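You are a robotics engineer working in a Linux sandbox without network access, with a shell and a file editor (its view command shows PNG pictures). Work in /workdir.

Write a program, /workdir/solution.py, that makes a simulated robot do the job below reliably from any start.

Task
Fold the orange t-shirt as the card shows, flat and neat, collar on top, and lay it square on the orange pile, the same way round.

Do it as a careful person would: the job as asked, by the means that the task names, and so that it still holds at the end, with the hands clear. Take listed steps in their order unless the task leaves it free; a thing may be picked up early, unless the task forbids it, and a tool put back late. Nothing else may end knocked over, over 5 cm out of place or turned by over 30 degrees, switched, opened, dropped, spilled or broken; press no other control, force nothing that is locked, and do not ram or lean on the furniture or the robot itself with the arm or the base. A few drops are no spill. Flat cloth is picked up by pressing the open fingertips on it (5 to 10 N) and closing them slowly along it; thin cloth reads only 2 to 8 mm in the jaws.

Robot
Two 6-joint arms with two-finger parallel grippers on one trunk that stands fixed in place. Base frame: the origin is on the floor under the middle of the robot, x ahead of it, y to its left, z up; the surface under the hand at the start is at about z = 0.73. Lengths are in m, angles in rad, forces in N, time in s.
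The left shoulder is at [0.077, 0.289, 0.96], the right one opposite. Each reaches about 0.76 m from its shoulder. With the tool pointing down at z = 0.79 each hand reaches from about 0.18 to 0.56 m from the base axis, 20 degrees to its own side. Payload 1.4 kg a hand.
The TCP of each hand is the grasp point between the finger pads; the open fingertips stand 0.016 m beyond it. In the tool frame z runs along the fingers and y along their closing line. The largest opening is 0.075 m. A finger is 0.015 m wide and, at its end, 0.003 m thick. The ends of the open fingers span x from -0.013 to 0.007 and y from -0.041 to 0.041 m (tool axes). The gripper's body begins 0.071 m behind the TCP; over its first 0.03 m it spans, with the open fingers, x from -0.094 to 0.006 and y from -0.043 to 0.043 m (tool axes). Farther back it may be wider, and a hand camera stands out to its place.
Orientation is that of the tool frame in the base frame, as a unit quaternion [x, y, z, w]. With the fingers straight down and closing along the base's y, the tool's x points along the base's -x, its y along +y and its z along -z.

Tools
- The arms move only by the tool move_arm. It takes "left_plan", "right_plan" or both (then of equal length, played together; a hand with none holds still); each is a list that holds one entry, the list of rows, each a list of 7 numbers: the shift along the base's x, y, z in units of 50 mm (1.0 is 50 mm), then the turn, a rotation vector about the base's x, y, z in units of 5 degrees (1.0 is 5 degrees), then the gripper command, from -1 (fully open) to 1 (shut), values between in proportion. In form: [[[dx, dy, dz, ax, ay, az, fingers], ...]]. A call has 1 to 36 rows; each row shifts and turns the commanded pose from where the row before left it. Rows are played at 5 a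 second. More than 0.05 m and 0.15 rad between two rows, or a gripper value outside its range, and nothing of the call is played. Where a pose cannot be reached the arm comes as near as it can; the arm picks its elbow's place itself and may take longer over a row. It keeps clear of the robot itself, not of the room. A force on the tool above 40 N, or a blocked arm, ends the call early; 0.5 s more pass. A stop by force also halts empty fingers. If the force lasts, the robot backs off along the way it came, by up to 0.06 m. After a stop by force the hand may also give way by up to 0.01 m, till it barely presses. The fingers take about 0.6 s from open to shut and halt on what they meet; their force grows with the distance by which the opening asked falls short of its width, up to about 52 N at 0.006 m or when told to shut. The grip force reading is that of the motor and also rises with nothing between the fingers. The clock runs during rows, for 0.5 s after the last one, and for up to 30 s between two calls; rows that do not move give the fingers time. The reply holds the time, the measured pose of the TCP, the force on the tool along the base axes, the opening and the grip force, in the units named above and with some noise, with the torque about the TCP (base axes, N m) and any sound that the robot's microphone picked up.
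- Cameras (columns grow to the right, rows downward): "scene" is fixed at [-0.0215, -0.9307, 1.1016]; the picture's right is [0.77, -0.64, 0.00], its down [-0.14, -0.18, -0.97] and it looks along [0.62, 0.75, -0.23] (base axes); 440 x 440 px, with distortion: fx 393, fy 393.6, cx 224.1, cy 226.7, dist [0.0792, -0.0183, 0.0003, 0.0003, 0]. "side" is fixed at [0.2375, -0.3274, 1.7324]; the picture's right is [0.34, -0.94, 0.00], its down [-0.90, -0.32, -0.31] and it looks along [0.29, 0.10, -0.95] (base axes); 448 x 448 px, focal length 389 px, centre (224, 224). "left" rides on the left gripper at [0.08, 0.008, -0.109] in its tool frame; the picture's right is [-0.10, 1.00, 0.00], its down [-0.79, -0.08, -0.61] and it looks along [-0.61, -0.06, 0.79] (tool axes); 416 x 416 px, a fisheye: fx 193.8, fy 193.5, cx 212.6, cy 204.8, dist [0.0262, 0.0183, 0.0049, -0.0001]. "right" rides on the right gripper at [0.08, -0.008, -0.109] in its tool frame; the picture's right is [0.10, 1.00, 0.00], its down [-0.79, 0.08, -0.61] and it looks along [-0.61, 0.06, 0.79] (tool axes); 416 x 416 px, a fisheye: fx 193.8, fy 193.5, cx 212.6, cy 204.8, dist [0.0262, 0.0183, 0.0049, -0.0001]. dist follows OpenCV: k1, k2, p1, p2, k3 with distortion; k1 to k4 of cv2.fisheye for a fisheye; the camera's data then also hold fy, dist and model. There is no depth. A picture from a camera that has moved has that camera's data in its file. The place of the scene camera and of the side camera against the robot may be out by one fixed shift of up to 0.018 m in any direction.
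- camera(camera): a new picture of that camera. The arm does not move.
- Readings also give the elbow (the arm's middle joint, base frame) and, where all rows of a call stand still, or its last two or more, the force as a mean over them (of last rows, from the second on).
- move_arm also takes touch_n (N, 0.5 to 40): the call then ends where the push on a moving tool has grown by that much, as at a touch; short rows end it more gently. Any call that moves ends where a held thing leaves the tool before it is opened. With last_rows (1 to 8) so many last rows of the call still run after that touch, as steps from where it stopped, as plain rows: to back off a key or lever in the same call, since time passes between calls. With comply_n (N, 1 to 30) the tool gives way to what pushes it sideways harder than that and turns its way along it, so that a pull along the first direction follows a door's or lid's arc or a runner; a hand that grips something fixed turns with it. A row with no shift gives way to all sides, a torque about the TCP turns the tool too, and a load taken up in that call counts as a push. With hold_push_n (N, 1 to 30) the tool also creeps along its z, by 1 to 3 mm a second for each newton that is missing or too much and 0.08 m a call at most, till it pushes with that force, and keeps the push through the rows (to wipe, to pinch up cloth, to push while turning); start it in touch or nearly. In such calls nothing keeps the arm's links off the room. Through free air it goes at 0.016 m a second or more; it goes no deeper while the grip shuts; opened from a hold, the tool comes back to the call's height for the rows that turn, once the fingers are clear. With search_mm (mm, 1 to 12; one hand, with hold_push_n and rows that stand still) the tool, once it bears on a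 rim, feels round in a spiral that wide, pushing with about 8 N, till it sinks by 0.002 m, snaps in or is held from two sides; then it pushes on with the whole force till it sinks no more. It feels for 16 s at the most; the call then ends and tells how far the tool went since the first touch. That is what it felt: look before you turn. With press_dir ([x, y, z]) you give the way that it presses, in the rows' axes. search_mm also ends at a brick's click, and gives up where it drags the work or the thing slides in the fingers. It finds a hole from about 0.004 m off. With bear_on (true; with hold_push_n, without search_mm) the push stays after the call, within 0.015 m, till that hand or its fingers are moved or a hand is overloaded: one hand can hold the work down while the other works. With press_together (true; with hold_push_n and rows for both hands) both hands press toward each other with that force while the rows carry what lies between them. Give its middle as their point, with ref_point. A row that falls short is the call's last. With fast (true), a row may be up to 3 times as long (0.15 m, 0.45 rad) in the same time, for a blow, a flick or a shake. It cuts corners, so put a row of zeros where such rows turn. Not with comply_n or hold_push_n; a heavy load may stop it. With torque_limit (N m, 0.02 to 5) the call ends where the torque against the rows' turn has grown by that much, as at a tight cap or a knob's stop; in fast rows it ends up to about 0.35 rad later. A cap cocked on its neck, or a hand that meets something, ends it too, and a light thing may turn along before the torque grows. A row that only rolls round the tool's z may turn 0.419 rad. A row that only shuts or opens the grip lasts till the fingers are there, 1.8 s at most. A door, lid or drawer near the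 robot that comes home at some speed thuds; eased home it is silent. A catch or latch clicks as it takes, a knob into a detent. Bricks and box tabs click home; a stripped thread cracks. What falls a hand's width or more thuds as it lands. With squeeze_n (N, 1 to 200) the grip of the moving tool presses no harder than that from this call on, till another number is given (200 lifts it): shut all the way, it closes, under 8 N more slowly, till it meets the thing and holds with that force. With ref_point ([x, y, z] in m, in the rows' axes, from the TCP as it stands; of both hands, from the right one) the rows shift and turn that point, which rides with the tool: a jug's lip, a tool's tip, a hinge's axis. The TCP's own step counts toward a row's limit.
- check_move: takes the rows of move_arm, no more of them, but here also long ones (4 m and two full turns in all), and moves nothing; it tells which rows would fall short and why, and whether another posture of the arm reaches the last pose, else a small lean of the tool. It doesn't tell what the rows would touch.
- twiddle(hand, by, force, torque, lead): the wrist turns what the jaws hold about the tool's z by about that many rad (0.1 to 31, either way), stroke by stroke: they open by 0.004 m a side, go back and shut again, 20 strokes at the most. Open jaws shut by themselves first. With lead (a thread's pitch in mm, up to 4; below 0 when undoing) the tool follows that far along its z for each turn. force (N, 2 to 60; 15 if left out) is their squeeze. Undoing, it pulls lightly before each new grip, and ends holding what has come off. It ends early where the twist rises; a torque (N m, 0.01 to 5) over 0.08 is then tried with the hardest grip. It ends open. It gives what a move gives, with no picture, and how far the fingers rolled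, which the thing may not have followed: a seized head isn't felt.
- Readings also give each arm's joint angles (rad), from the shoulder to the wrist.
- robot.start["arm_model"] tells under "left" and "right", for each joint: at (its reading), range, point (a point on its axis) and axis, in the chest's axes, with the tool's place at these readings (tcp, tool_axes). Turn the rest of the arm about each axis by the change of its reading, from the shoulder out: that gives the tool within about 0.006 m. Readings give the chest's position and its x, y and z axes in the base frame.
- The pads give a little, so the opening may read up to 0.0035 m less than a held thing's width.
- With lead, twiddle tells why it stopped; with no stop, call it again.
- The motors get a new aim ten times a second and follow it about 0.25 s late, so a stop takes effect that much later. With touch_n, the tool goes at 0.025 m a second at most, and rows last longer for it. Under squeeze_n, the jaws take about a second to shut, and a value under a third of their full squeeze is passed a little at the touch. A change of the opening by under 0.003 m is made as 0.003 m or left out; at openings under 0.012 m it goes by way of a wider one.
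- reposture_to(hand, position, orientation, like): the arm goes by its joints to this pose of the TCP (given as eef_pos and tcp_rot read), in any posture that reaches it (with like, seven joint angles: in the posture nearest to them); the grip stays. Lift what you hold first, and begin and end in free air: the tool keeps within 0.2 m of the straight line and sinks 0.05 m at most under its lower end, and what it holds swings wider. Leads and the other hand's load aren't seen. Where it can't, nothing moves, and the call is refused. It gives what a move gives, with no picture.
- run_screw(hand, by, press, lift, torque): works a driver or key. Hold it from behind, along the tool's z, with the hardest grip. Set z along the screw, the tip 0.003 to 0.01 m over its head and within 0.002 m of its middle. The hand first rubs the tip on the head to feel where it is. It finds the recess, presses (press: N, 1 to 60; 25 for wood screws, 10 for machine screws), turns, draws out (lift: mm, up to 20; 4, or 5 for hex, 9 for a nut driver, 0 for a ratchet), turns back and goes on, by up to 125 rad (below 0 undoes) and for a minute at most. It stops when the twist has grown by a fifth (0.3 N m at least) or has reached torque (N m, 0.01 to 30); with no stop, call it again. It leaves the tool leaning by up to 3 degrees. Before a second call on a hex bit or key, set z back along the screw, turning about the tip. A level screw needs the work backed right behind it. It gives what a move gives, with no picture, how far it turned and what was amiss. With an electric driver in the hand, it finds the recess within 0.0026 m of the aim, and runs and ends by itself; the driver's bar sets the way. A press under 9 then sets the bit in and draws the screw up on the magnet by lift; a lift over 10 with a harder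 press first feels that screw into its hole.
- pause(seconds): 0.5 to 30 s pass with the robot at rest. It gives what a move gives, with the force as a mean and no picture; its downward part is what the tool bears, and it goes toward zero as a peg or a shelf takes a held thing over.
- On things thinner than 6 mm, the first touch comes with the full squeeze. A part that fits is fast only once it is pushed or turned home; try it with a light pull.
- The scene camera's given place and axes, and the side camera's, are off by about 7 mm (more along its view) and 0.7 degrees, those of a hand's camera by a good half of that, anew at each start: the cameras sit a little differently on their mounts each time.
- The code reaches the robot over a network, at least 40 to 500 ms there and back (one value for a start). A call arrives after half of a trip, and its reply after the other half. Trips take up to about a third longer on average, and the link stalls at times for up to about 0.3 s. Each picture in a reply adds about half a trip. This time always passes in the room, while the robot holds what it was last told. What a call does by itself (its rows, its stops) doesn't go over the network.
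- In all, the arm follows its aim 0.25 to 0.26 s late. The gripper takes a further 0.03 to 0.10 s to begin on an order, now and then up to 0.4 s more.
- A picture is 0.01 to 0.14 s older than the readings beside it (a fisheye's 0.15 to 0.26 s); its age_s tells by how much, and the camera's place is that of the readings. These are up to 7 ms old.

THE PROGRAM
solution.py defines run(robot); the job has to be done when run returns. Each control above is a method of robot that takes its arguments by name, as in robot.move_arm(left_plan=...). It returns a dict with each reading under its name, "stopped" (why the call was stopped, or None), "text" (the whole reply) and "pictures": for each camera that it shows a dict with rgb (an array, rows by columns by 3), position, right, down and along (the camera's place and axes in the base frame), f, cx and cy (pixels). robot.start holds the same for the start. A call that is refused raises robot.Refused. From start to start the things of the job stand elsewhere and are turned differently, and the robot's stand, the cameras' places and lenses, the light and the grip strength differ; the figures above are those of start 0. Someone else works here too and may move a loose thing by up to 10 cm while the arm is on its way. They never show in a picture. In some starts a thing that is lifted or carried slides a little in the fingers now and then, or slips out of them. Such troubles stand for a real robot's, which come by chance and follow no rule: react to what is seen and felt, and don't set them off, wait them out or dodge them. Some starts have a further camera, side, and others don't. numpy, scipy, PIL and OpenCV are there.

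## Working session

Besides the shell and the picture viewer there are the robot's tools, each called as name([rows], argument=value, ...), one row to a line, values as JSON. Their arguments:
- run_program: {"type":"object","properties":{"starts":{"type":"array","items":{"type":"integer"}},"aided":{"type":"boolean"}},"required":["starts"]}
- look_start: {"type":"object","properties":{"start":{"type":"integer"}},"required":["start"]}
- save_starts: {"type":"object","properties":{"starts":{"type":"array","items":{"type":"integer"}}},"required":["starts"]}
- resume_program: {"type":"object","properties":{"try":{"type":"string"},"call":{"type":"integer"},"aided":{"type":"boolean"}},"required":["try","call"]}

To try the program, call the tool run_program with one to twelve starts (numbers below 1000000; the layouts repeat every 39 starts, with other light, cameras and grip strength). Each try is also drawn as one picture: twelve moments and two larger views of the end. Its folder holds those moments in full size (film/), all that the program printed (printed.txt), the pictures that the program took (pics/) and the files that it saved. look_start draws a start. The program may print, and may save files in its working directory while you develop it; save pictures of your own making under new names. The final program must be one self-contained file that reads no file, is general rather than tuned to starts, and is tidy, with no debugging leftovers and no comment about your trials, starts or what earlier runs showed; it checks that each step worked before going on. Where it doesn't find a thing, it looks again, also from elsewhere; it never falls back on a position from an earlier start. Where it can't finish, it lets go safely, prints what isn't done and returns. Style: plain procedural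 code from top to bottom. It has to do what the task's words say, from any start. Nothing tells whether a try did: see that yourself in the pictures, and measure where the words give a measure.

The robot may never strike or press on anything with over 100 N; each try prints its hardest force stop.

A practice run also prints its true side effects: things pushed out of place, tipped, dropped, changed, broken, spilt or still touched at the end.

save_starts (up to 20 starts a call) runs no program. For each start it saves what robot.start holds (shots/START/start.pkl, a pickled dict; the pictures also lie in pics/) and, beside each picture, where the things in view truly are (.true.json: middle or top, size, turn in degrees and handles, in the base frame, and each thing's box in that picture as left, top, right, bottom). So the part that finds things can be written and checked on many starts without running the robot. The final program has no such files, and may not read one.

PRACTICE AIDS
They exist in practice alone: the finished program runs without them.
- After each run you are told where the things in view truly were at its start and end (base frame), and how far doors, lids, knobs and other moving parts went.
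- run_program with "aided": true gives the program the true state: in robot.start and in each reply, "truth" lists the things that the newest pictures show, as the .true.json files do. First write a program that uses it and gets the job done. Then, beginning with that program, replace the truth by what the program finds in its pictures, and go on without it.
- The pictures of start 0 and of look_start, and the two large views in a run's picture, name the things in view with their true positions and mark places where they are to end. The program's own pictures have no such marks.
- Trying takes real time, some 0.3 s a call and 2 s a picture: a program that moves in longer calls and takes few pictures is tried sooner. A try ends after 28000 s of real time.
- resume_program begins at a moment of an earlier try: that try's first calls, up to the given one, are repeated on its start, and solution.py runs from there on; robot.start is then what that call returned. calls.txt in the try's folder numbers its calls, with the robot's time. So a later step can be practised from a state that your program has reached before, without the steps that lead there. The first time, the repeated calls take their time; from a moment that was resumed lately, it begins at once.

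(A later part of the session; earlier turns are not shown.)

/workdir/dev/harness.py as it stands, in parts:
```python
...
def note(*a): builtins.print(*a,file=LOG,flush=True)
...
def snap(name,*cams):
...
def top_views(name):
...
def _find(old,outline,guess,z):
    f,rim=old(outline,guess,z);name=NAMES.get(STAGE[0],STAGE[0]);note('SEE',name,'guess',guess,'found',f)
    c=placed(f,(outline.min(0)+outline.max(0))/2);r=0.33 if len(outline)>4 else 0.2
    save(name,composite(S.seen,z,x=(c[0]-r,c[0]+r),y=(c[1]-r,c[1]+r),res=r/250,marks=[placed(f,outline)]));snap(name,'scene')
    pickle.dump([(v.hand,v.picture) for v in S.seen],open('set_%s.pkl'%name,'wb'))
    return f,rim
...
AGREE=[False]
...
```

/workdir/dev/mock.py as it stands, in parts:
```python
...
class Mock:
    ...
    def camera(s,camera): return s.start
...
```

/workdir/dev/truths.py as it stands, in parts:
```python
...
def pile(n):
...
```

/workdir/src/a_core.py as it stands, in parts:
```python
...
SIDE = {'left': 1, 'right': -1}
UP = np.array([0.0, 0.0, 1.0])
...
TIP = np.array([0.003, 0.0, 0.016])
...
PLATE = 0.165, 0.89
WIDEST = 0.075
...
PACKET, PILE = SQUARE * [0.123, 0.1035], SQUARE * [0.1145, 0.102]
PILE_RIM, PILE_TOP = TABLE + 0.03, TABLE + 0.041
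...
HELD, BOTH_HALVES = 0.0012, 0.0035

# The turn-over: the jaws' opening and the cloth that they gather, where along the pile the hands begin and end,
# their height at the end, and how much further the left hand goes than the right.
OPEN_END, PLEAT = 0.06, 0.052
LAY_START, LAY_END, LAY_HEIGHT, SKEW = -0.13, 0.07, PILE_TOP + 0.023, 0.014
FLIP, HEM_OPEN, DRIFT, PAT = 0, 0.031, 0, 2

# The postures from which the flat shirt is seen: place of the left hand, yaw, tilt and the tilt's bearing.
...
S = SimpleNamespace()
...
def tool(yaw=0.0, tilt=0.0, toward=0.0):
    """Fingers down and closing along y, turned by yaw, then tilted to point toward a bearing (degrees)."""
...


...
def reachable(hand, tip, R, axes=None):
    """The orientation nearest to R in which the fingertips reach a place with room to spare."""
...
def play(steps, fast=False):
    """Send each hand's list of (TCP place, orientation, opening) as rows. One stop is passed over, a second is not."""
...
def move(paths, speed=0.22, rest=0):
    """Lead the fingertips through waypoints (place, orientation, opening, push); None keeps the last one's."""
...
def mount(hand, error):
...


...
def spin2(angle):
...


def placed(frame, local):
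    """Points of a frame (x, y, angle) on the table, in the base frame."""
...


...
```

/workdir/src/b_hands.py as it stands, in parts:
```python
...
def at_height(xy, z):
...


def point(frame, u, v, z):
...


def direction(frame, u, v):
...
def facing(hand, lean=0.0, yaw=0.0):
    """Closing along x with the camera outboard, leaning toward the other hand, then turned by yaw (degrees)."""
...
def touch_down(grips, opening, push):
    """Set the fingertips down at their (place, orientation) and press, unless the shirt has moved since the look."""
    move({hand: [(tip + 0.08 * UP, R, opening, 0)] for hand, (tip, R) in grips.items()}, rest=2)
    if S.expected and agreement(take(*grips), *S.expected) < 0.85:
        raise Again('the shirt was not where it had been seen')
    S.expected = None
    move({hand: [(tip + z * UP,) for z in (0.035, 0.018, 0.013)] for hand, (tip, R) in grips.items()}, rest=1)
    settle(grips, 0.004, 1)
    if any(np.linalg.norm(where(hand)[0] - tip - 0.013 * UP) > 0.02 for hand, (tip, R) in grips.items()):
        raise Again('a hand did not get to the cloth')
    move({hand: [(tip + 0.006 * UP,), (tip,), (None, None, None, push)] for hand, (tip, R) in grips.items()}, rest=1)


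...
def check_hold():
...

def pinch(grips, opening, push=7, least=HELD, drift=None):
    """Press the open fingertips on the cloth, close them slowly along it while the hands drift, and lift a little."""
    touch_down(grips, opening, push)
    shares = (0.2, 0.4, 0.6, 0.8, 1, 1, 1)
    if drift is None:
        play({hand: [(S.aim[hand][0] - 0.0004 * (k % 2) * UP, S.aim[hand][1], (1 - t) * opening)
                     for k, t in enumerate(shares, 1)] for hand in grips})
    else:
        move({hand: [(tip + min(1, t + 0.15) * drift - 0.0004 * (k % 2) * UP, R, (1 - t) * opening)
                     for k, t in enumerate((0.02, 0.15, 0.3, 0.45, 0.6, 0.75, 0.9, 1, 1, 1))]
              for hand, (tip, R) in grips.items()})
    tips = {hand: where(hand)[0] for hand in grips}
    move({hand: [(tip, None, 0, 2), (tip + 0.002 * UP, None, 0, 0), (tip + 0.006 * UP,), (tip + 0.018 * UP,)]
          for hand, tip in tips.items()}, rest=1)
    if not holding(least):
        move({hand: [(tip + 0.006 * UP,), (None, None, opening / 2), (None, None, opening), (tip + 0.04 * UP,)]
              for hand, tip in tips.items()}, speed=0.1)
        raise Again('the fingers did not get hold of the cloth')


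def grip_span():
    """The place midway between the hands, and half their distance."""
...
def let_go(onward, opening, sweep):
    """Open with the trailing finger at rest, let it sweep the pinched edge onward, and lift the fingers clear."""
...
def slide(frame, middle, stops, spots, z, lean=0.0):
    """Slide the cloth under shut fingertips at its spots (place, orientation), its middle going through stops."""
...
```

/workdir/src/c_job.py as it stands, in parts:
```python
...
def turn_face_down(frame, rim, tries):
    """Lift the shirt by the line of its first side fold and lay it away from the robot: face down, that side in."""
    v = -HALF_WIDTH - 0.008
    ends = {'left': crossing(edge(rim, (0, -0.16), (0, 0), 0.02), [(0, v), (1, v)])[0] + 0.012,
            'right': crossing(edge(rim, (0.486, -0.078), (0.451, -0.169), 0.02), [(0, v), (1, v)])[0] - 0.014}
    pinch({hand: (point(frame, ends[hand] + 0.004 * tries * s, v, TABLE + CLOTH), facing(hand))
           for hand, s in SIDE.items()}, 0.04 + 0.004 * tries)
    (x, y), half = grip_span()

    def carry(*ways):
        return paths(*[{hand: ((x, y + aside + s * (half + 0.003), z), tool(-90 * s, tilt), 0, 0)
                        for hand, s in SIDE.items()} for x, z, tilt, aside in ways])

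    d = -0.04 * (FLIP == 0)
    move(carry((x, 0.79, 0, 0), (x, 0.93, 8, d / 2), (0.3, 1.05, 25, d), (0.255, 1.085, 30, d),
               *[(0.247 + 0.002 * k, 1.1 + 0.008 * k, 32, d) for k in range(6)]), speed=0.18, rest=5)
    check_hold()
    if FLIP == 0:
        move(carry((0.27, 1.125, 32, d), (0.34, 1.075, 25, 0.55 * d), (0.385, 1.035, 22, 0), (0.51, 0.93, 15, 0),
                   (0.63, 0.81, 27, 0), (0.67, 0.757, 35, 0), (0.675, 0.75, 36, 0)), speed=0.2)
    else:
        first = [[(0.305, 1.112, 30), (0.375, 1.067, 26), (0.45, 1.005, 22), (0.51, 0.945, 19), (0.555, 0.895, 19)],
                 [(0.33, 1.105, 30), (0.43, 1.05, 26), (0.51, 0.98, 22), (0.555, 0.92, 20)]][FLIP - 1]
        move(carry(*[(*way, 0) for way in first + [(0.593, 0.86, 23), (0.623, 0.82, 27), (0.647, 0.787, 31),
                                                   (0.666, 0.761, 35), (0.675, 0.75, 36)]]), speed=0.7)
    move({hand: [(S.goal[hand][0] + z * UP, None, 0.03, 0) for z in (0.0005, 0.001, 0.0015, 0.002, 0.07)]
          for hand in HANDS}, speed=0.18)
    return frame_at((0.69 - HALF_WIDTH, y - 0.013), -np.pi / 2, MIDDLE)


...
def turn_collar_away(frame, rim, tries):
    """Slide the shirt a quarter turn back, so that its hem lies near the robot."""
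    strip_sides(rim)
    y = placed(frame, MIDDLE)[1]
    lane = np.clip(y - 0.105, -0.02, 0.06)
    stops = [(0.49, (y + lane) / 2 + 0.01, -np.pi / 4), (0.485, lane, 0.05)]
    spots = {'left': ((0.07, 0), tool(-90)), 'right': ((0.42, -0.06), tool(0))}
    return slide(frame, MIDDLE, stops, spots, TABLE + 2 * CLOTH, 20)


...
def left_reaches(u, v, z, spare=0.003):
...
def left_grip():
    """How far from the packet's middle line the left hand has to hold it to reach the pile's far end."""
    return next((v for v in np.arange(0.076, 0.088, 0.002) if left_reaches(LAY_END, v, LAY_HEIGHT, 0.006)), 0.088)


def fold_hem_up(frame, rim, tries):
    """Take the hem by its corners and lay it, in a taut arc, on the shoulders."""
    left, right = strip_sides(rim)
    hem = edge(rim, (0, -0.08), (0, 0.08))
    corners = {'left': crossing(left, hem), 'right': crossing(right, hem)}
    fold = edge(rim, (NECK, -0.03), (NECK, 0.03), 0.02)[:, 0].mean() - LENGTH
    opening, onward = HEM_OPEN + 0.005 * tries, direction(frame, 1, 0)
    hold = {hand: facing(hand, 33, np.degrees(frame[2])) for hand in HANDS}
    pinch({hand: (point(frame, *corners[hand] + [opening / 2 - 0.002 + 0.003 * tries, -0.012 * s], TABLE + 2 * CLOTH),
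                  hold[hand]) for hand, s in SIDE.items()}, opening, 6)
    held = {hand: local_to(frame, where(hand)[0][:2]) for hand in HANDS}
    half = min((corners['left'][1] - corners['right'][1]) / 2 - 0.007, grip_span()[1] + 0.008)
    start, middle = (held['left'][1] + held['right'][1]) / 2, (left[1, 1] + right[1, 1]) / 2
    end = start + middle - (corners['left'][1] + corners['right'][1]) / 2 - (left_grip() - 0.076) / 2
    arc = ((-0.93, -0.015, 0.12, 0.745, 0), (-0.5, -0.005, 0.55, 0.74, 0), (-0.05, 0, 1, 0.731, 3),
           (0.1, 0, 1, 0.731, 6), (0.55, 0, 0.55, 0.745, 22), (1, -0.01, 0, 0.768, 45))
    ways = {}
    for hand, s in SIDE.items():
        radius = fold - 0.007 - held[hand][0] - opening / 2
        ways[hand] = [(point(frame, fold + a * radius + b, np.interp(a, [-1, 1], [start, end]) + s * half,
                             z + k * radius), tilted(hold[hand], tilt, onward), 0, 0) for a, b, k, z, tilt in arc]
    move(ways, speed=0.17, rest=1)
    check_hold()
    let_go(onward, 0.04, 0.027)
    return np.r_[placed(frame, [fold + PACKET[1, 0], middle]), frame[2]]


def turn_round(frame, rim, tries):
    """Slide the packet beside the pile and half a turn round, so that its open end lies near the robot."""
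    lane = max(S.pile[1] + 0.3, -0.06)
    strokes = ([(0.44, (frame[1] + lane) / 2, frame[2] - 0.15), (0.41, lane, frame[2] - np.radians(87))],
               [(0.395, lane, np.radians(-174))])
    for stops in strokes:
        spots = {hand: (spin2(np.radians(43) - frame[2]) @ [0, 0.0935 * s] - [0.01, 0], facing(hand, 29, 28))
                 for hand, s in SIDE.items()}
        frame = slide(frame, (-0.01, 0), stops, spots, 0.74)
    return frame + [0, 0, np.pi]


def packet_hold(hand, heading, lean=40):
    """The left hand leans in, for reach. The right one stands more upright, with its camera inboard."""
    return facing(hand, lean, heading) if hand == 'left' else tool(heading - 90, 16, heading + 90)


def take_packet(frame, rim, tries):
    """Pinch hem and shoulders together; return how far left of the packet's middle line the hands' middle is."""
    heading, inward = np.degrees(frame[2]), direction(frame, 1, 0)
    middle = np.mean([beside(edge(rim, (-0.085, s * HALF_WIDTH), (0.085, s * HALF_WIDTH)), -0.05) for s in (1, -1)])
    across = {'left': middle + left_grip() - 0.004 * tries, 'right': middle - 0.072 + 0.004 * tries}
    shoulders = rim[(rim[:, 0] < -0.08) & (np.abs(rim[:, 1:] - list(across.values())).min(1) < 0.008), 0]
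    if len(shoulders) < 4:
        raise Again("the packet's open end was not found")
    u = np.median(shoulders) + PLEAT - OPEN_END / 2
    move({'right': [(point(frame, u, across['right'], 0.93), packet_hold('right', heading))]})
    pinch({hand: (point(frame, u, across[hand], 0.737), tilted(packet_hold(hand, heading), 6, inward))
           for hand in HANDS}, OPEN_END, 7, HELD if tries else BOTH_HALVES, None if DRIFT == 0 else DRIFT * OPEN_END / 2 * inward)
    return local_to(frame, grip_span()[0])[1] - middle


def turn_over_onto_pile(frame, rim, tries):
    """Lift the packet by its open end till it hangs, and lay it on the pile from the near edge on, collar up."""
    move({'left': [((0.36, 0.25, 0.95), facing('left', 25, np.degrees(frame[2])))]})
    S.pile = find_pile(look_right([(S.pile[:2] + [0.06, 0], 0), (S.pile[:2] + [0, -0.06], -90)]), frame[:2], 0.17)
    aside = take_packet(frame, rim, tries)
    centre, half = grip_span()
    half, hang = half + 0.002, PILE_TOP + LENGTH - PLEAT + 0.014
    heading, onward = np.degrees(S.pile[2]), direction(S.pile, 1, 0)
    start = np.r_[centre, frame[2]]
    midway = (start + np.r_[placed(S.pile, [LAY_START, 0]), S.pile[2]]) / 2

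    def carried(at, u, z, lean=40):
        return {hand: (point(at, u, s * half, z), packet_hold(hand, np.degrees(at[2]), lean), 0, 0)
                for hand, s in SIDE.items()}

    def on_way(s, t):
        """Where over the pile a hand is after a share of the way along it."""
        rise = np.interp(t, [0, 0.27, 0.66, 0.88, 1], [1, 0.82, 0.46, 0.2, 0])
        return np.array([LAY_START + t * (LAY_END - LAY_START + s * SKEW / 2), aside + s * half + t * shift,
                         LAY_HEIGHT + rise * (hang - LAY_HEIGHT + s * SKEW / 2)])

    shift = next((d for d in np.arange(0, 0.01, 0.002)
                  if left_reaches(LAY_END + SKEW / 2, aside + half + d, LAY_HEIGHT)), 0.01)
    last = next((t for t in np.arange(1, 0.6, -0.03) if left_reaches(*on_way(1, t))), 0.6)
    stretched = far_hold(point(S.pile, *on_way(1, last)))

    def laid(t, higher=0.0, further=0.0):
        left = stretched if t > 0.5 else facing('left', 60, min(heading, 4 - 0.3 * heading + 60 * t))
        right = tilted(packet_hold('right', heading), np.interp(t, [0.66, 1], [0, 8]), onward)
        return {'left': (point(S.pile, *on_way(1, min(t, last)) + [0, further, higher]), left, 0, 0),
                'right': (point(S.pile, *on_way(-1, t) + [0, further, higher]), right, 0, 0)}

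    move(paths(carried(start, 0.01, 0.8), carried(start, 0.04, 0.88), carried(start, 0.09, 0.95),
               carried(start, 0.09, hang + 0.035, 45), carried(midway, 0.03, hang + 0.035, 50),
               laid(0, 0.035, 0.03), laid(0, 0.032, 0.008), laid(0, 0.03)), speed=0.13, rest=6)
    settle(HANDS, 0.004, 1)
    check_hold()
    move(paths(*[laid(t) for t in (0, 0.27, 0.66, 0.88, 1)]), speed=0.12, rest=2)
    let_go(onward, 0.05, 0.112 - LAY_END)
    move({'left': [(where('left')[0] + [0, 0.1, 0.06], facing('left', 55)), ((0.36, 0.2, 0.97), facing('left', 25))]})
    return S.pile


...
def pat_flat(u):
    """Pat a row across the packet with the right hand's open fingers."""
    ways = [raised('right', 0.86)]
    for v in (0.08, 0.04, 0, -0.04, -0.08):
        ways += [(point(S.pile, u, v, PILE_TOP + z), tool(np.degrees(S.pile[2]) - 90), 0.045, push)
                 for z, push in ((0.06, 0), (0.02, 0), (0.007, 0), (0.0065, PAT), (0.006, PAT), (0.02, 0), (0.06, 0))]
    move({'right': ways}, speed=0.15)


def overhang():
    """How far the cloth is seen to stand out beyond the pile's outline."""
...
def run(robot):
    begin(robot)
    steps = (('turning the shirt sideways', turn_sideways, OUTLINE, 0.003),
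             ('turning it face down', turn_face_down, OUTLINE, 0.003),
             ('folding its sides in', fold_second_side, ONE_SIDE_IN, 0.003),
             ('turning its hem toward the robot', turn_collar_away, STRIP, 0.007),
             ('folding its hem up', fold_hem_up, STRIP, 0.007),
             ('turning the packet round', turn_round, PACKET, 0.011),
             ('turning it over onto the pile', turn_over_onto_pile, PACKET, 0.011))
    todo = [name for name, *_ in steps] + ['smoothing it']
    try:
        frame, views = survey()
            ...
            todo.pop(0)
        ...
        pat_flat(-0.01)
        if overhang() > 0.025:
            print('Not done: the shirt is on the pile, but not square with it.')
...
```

```bash
cd /workdir
cp -r src src_022 && python3 - <<'EOF'
import re
def sub(f,a,b):
    s=open(f).read();assert s.count(a)==1,(f,a,s.count(a));open(f,'w').write(s.replace(a,b))
A,B,C='src/a_core.py','src/b_hands.py','src/c_job.py'
sub(A,'''# The turn-over: the jaws' opening and the cloth that they gather, where along the pile the hands begin and end,
# their height at the end, and how much further the left hand goes than the right.
OPEN_END, PLEAT = 0.06, 0.052
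LAY_START, LAY_END, LAY_HEIGHT, SKEW = -0.13, 0.07, PILE_TOP + 0.023, 0.014
FLIP, HEM_OPEN, DRIFT, PAT = 0, 0.031, 0, 2
''','''# The turn-over: the cloth that the jaws gather, where along the pile the hands begin and where that cloth should end,
# the hands' height at the end, and how much further the left hand goes than the right.
PLEAT, LAY_START, LAY_END, LAY_HEIGHT, SKEW = 0.06, -0.152, 0.13, PILE_TOP + 0.023, 0.012
HEM_END = 0.768
''')
sub(B,'''def pinch(grips, opening, push=7, least=HELD, drift=None):
    """Press the open fingertips on the cloth, close them slowly along it while the hands drift, and lift a little."""
    touch_down(grips, opening, push)
    shares = (0.2, 0.4, 0.6, 0.8, 1, 1, 1)
    if drift is None:
        play({hand: [(S.aim[hand][0] - 0.0004 * (k % 2) * UP, S.aim[hand][1], (1 - t) * opening)
                     for k, t in enumerate(shares, 1)] for hand in grips})
    else:
        move({hand: [(tip + min(1, t + 0.15) * drift - 0.0004 * (k % 2) * UP, R, (1 - t) * opening)
                     for k, t in enumerate((0.02, 0.15, 0.3, 0.45, 0.6, 0.75, 0.9, 1, 1, 1))]
              for hand, (tip, R) in grips.items()})
''','''def pinch(grips, opening, push=7, least=HELD):
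    """Press the open fingertips on the cloth, close them slowly along it, and lift a little."""
    touch_down(grips, opening, push)
    play({hand: [(S.aim[hand][0] - 0.0004 * (k % 2) * UP, S.aim[hand][1], (1 - t) * opening)
                 for k, t in enumerate((0.2, 0.4, 0.6, 0.8, 1, 1, 1), 1)] for hand in grips})
''')
sub(B,'*S.expected) < 0.85','*S.expected) < 0.9')
s=open(C).read()
i=s.index("    def carry(*ways):");j=s.index("    move({hand: [(S.goal[hand][0] + z * UP, None, 0.03, 0)")
s=s[:i]+'''    def carry(*ways):
        return {hand: [((x, y + s * (half + 0.003), z), tool(-90 * s, tilt), 0, 0) for x, z, tilt in ways]
                for hand, s in SIDE.items()}

    move(carry((x, 0.79, 0), (x, 0.93, 8), (0.3, 1.05, 25), (0.255, 1.085, 30),
               *[(0.247 + 0.002 * k, 1.1 + 0.008 * k, 32) for k in range(6)]), speed=0.18, rest=5)
    check_hold()
    move(carry((0.305, 1.112, 30), (0.375, 1.067, 26), (0.45, 1.005, 22), (0.51, 0.945, 19), (0.555, 0.895, 19),
               (0.593, 0.86, 23), (0.623, 0.82, 27), (0.647, 0.787, 31), (0.666, 0.761, 35), (0.675, 0.75, 36)),
         speed=0.7)
'''+s[j:]
i=s.index("def turn_round(");j=s.index("def packet_hold(")
s=s[:i]+'''def turn_round(frame, rim, tries):
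    """Slide the packet beside the pile and a quarter turn on, toward lying with its open end near the robot."""
    lane, stroke = max(S.pile[1] + 0.31, -0.05), np.radians(92)
    stops = [(min(frame[0], 0.44), (frame[1] + lane) / 2, frame[2] + 0.15), (0.405, lane, frame[2] + stroke)]
    spots = {hand: (spin2(-stroke / 2 - frame[2]) @ [0, 0.0935 * s] + [0.01, 0], facing(hand, 29, -30))
             for hand, s in SIDE.items()}
    return slide(frame, (0.01, 0), stops, spots, 0.74)


'''+s[j:]
open(C,'w').write(s)
sub(C,"(1, -0.01, 0, 0.768, 45))","(1, -0.01, 0, HEM_END, 45))")
sub(C,"    return np.r_[placed(frame, [fold + PACKET[1, 0], middle]), frame[2]]","    return np.r_[placed(frame, [fold + PACKET[1, 0], middle]), frame[2] - np.pi]")
sub(C,"(0.485, lane, 0.05)]","(0.485, lane, 0.12)]")
sub(C,"    return next((v for v in np.arange(0.076, 0.088, 0.002) if left_reaches(LAY_END, v, LAY_HEIGHT, 0.006)), 0.088)",
"    return next((v for v in np.arange(0.072, 0.086, 0.002) if left_reaches(LAY_END - PLEAT, v, LAY_HEIGHT)), 0.086)")
sub(C," - (left_grip() - 0.076) / 2"," - (left_grip() - 0.072) / 2")
sub(C,'''def take_packet(frame, rim, tries):
    """Pinch hem and shoulders together; return how far left of the packet's middle line the hands' middle is."""''','''def take_packet(frame, rim, pleat):
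    """Pinch hem and shoulders together; return how far left of the packet's middle line the hands' middle is."""''')
sub(C,"    across = {'left': middle + left_grip() - 0.004 * tries, 'right': middle - 0.072 + 0.004 * tries}\n","    across, opening = {'left': middle + left_grip(), 'right': middle - 0.072}, min(pleat + 0.008, WIDEST)\n")
sub(C,"np.median(shoulders) + PLEAT - OPEN_END / 2","np.median(shoulders) + pleat - opening / 2")
sub(C,"OPEN_END, 7, HELD if tries else BOTH_HALVES, None if DRIFT == 0 else DRIFT * OPEN_END / 2 * inward)","opening, 5, BOTH_HALVES)")
sub(C,'''    aside = take_packet(frame, rim, tries)
    centre, half = grip_span()
    half, hang = half + 0.002, PILE_TOP + LENGTH - PLEAT + 0.014
    heading, onward = np.degrees(S.pile[2]), direction(S.pile, 1, 0)
    start = np.r_[centre, frame[2]]
    midway = (start + np.r_[placed(S.pile, [LAY_START, 0]), S.pile[2]]) / 2
''','''    pleat = PLEAT + 0.011 * tries
    aside = take_packet(frame, rim, pleat) + 0.003
    centre, half = grip_span()
    half, hang = half + 0.002, PILE_TOP + LENGTH - pleat + 0.014
    heading, onward = np.degrees(S.pile[2]), direction(S.pile, 1, 0)
    first = max(LAY_START, (PLATE[0] + 0.007 - S.pile[0] + half * abs(onward[1])) / onward[0])
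    end = LAY_END - pleat
    start = np.r_[centre, frame[2]]
    midway = (start + np.r_[placed(S.pile, [first, 0]), S.pile[2]]) / 2
''')
sub(C,"[LAY_START + t * (LAY_END - LAY_START + s * SKEW / 2),","[first + t * (end - first + s * SKEW / 2),")
sub(C,"if left_reaches(LAY_END + SKEW / 2,","if left_reaches(end + SKEW / 2,")
sub(C,"min(heading, 4 - 0.3 * heading + 60 * t)","min(heading, 90 * t - 10 - 0.3 * heading)")
sub(C,"let_go(onward, 0.05, 0.112 - LAY_END)","let_go(onward, 0.05, 0.116 - end)")
sub(C,'''        ways += [(point(S.pile, u, v, PILE_TOP + z), tool(np.degrees(S.pile[2]) - 90), 0.045, push)
                 for z, push in ((0.06, 0), (0.02, 0), (0.007, 0), (0.0065, PAT), (0.006, PAT), (0.02, 0), (0.06, 0))]''',
'''        ways += [(point(S.pile, u, v, PILE_TOP + z), tool(np.degrees(S.pile[2]) - 90), 0.045, 0)
                 for z in (0.06, 0.02, 0.007, 0.006, 0.02, 0.06)]''')
sub(C,"             ('turning the packet round', turn_round, PACKET, 0.011),\n","             ('turning the packet sideways', turn_round, PACKET, 0.011),\n             ('turning its open end toward the robot', turn_round, PACKET, 0.011),\n")
sub(C,"overhang() > 0.025","overhang() > 0.03")
EOF
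cat > dev/v1.py <<'EOF'
ORDER=[9,12,14,8,15,19,0,10,3,11,1,16]
_i=ORDER.index(START%39) if START%39 in ORDER else 0
PLEAT=[0.060,0.066][_i%2]
HEM_END=[0.768,0.757][(_i//2)%2]
LENGTH=[0.241,0.237,0.241][_i//4]
note('VAR pleat',PLEAT,'hem',HEM_END,'len',LENGTH)
AGREE[0]=True
@wrap
def _stroke_collar(old):
    top_views('end0');old();snap('end1','scene')
@wrap
def _overhang(old):
    top_views('end2');extent('end2');return old()
EOF
cat >> dev/harness.py <<'EOF'
def extent(name):
    """the shirt's true picture box from straight above each edge"""
    out=[]
    for d in((-0.115,0),(0,0.1),(0.115,0),(0,-0.1)):
        a=S.pile[2]-np.pi/2;Rc=np.array([[np.sin(a),-np.cos(a),0],[-np.cos(a),-np.sin(a),0],[0,0,-1]]).T;R0=Rc@S.mount['right'][1].T;R0=Rot.from_matrix(R0).as_matrix();R=R0
        cam=at_height(placed(S.pile,d),1.04)
        for _ in range(2): tip=cam-R@(S.mount['right'][0]-TIP);R=reachable('right',tip,R0)
        move({'right':[(tip,R,WIDEST)]},rest=3)
        if DRY: continue
        r=S.robot.camera(camera='right');out.append((r['pictures']['right'],r.get('truth')))
    pickle.dump(out,open('extent_%s.pkl'%name,'wb'))
@wrap
def _begin(old,robot):
    old(robot)
    if DRY: return
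    real=robot.move_arm
    class R:
        Refused=robot.Refused;start=robot.start;camera=staticmethod(robot.camera);pause=staticmethod(robot.pause)
        @staticmethod
        def move_arm(**k):
            r=real(**k)
            if r['stopped']: note('STOP',r['time'],r['stopped'][:200])
            return r
    S.robot=R
EOF
sed -i "s/^    f,rim=old(outline,guess,z);name=NAMES.get(STAGE\[0\],STAGE\[0\]);/    f,rim=old(outline,guess,z);name=NAMES.get(STAGE[0],STAGE[0]);name='half' if name=='packet' and guess[2]>-2.3 else name;/" dev/harness.py
bash dev/build.sh v1.py && (python3 dev/mock.py 0 1 3 4 9 12 > /tmp/m1.txt & python3 dev/mock.py 10 11 14 16 17 18 > /tmp/m2.txt; wait); cat /tmp/m1.txt /tmp/m2.txt | cut -c1-150
```

```text
start 0 [ 0.224 -0.05   0.   ] [ 0.345  -0.417   0.0349]
start 10 [ 0.224 -0.1    0.   ] [ 0.381  -0.475   0.1396]
  call 32 turn_collar_away right to [ 0.661  -0.0592  0.736 ] room 0.018 camz 0.765 camx 0.445Traceback (most recent call last):
  File "/workdir/dev/mock.py", line 45, in <module>
    for n in sys.argv[1:]: dry(int(n))
                           ~~~^^^^^^^^
  File "/workdir/dev/mock.py", line 43, in dry
    r=Mock(m,n%39);print('start',n,fr,pile);m.run(r);print('  time %.0f calls %d'%(r.r['time'],r.n))
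                                            ~~~~~^^^
  File "solution.py", line 986, in run
    frame = do(step, outline, frame, TABLE + height)
  File "solution.py", line 1057, in <lambda>
    old=globals()[f.__name__.lstrip('_')];globals()[f.__name__.lstrip('_')]=lambda *a,**k:f(old,*a,**k)
                                                                                          ~^^^^^^^^^^^^
  File "solution.py", line 1065, in _do
    STAGE[0]=step.__name__;note('STEP',step.__name__);keep_state();return old(step,*a)
                                                                          ~~~^^^^^^^^^
  File "solution.py", line 953, in do
    return step(guess, rim, tries)
  File "solution.py", line 827, in fold_hem_up
    opening, onward = HEM_OPEN + 0.005 * tries, direction(frame, 1, 0)
                      ^^^^^^^^
NameError: name 'HEM_OPEN' is not defined. Did you mean: 'HEM_END'?
Traceback (most recent call last):
  File "/workdir/dev/mock.py", line 45, in <module>
    for n in sys.argv[1:]: dry(int(n))
                           ~~~^^^^^^^^
  File "/workdir/dev/mock.py", line 43, in dry
    r=Mock(m,n%39);print('start',n,fr,pile);m.run(r);print('  time %.0f calls %d'%(r.r['time'],r.n))
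                                            ~~~~~^^^
  File "solution.py", line 986, in run
    frame = do(step, outline, frame, TABLE + height)
  File "solution.py", line 1057, in <lambda>
    old=globals()[f.__name__.lstrip('_')];globals()[f.__name__.lstrip('_')]=lambda *a,**k:f(old,*a,**k)
                                                                                          ~^^^^^^^^^^^^
  File "solution.py", line 1065, in _do
    STAGE[0]=step.__name__;note('STEP',step.__name__);keep_state();return old(step,*a)
                                                                          ~~~^^^^^^^^^
  File "solution.py", line 953, in do
    return step(guess, rim, tries)
  File "solution.py", line 827, in fold_hem_up
    opening, onward = HEM_OPEN + 0.005 * tries, direction(frame, 1, 0)
                      ^^^^^^^^
NameError: name 'HEM_OPEN' is not defined. Did you mean: 'HEM_END'?
```

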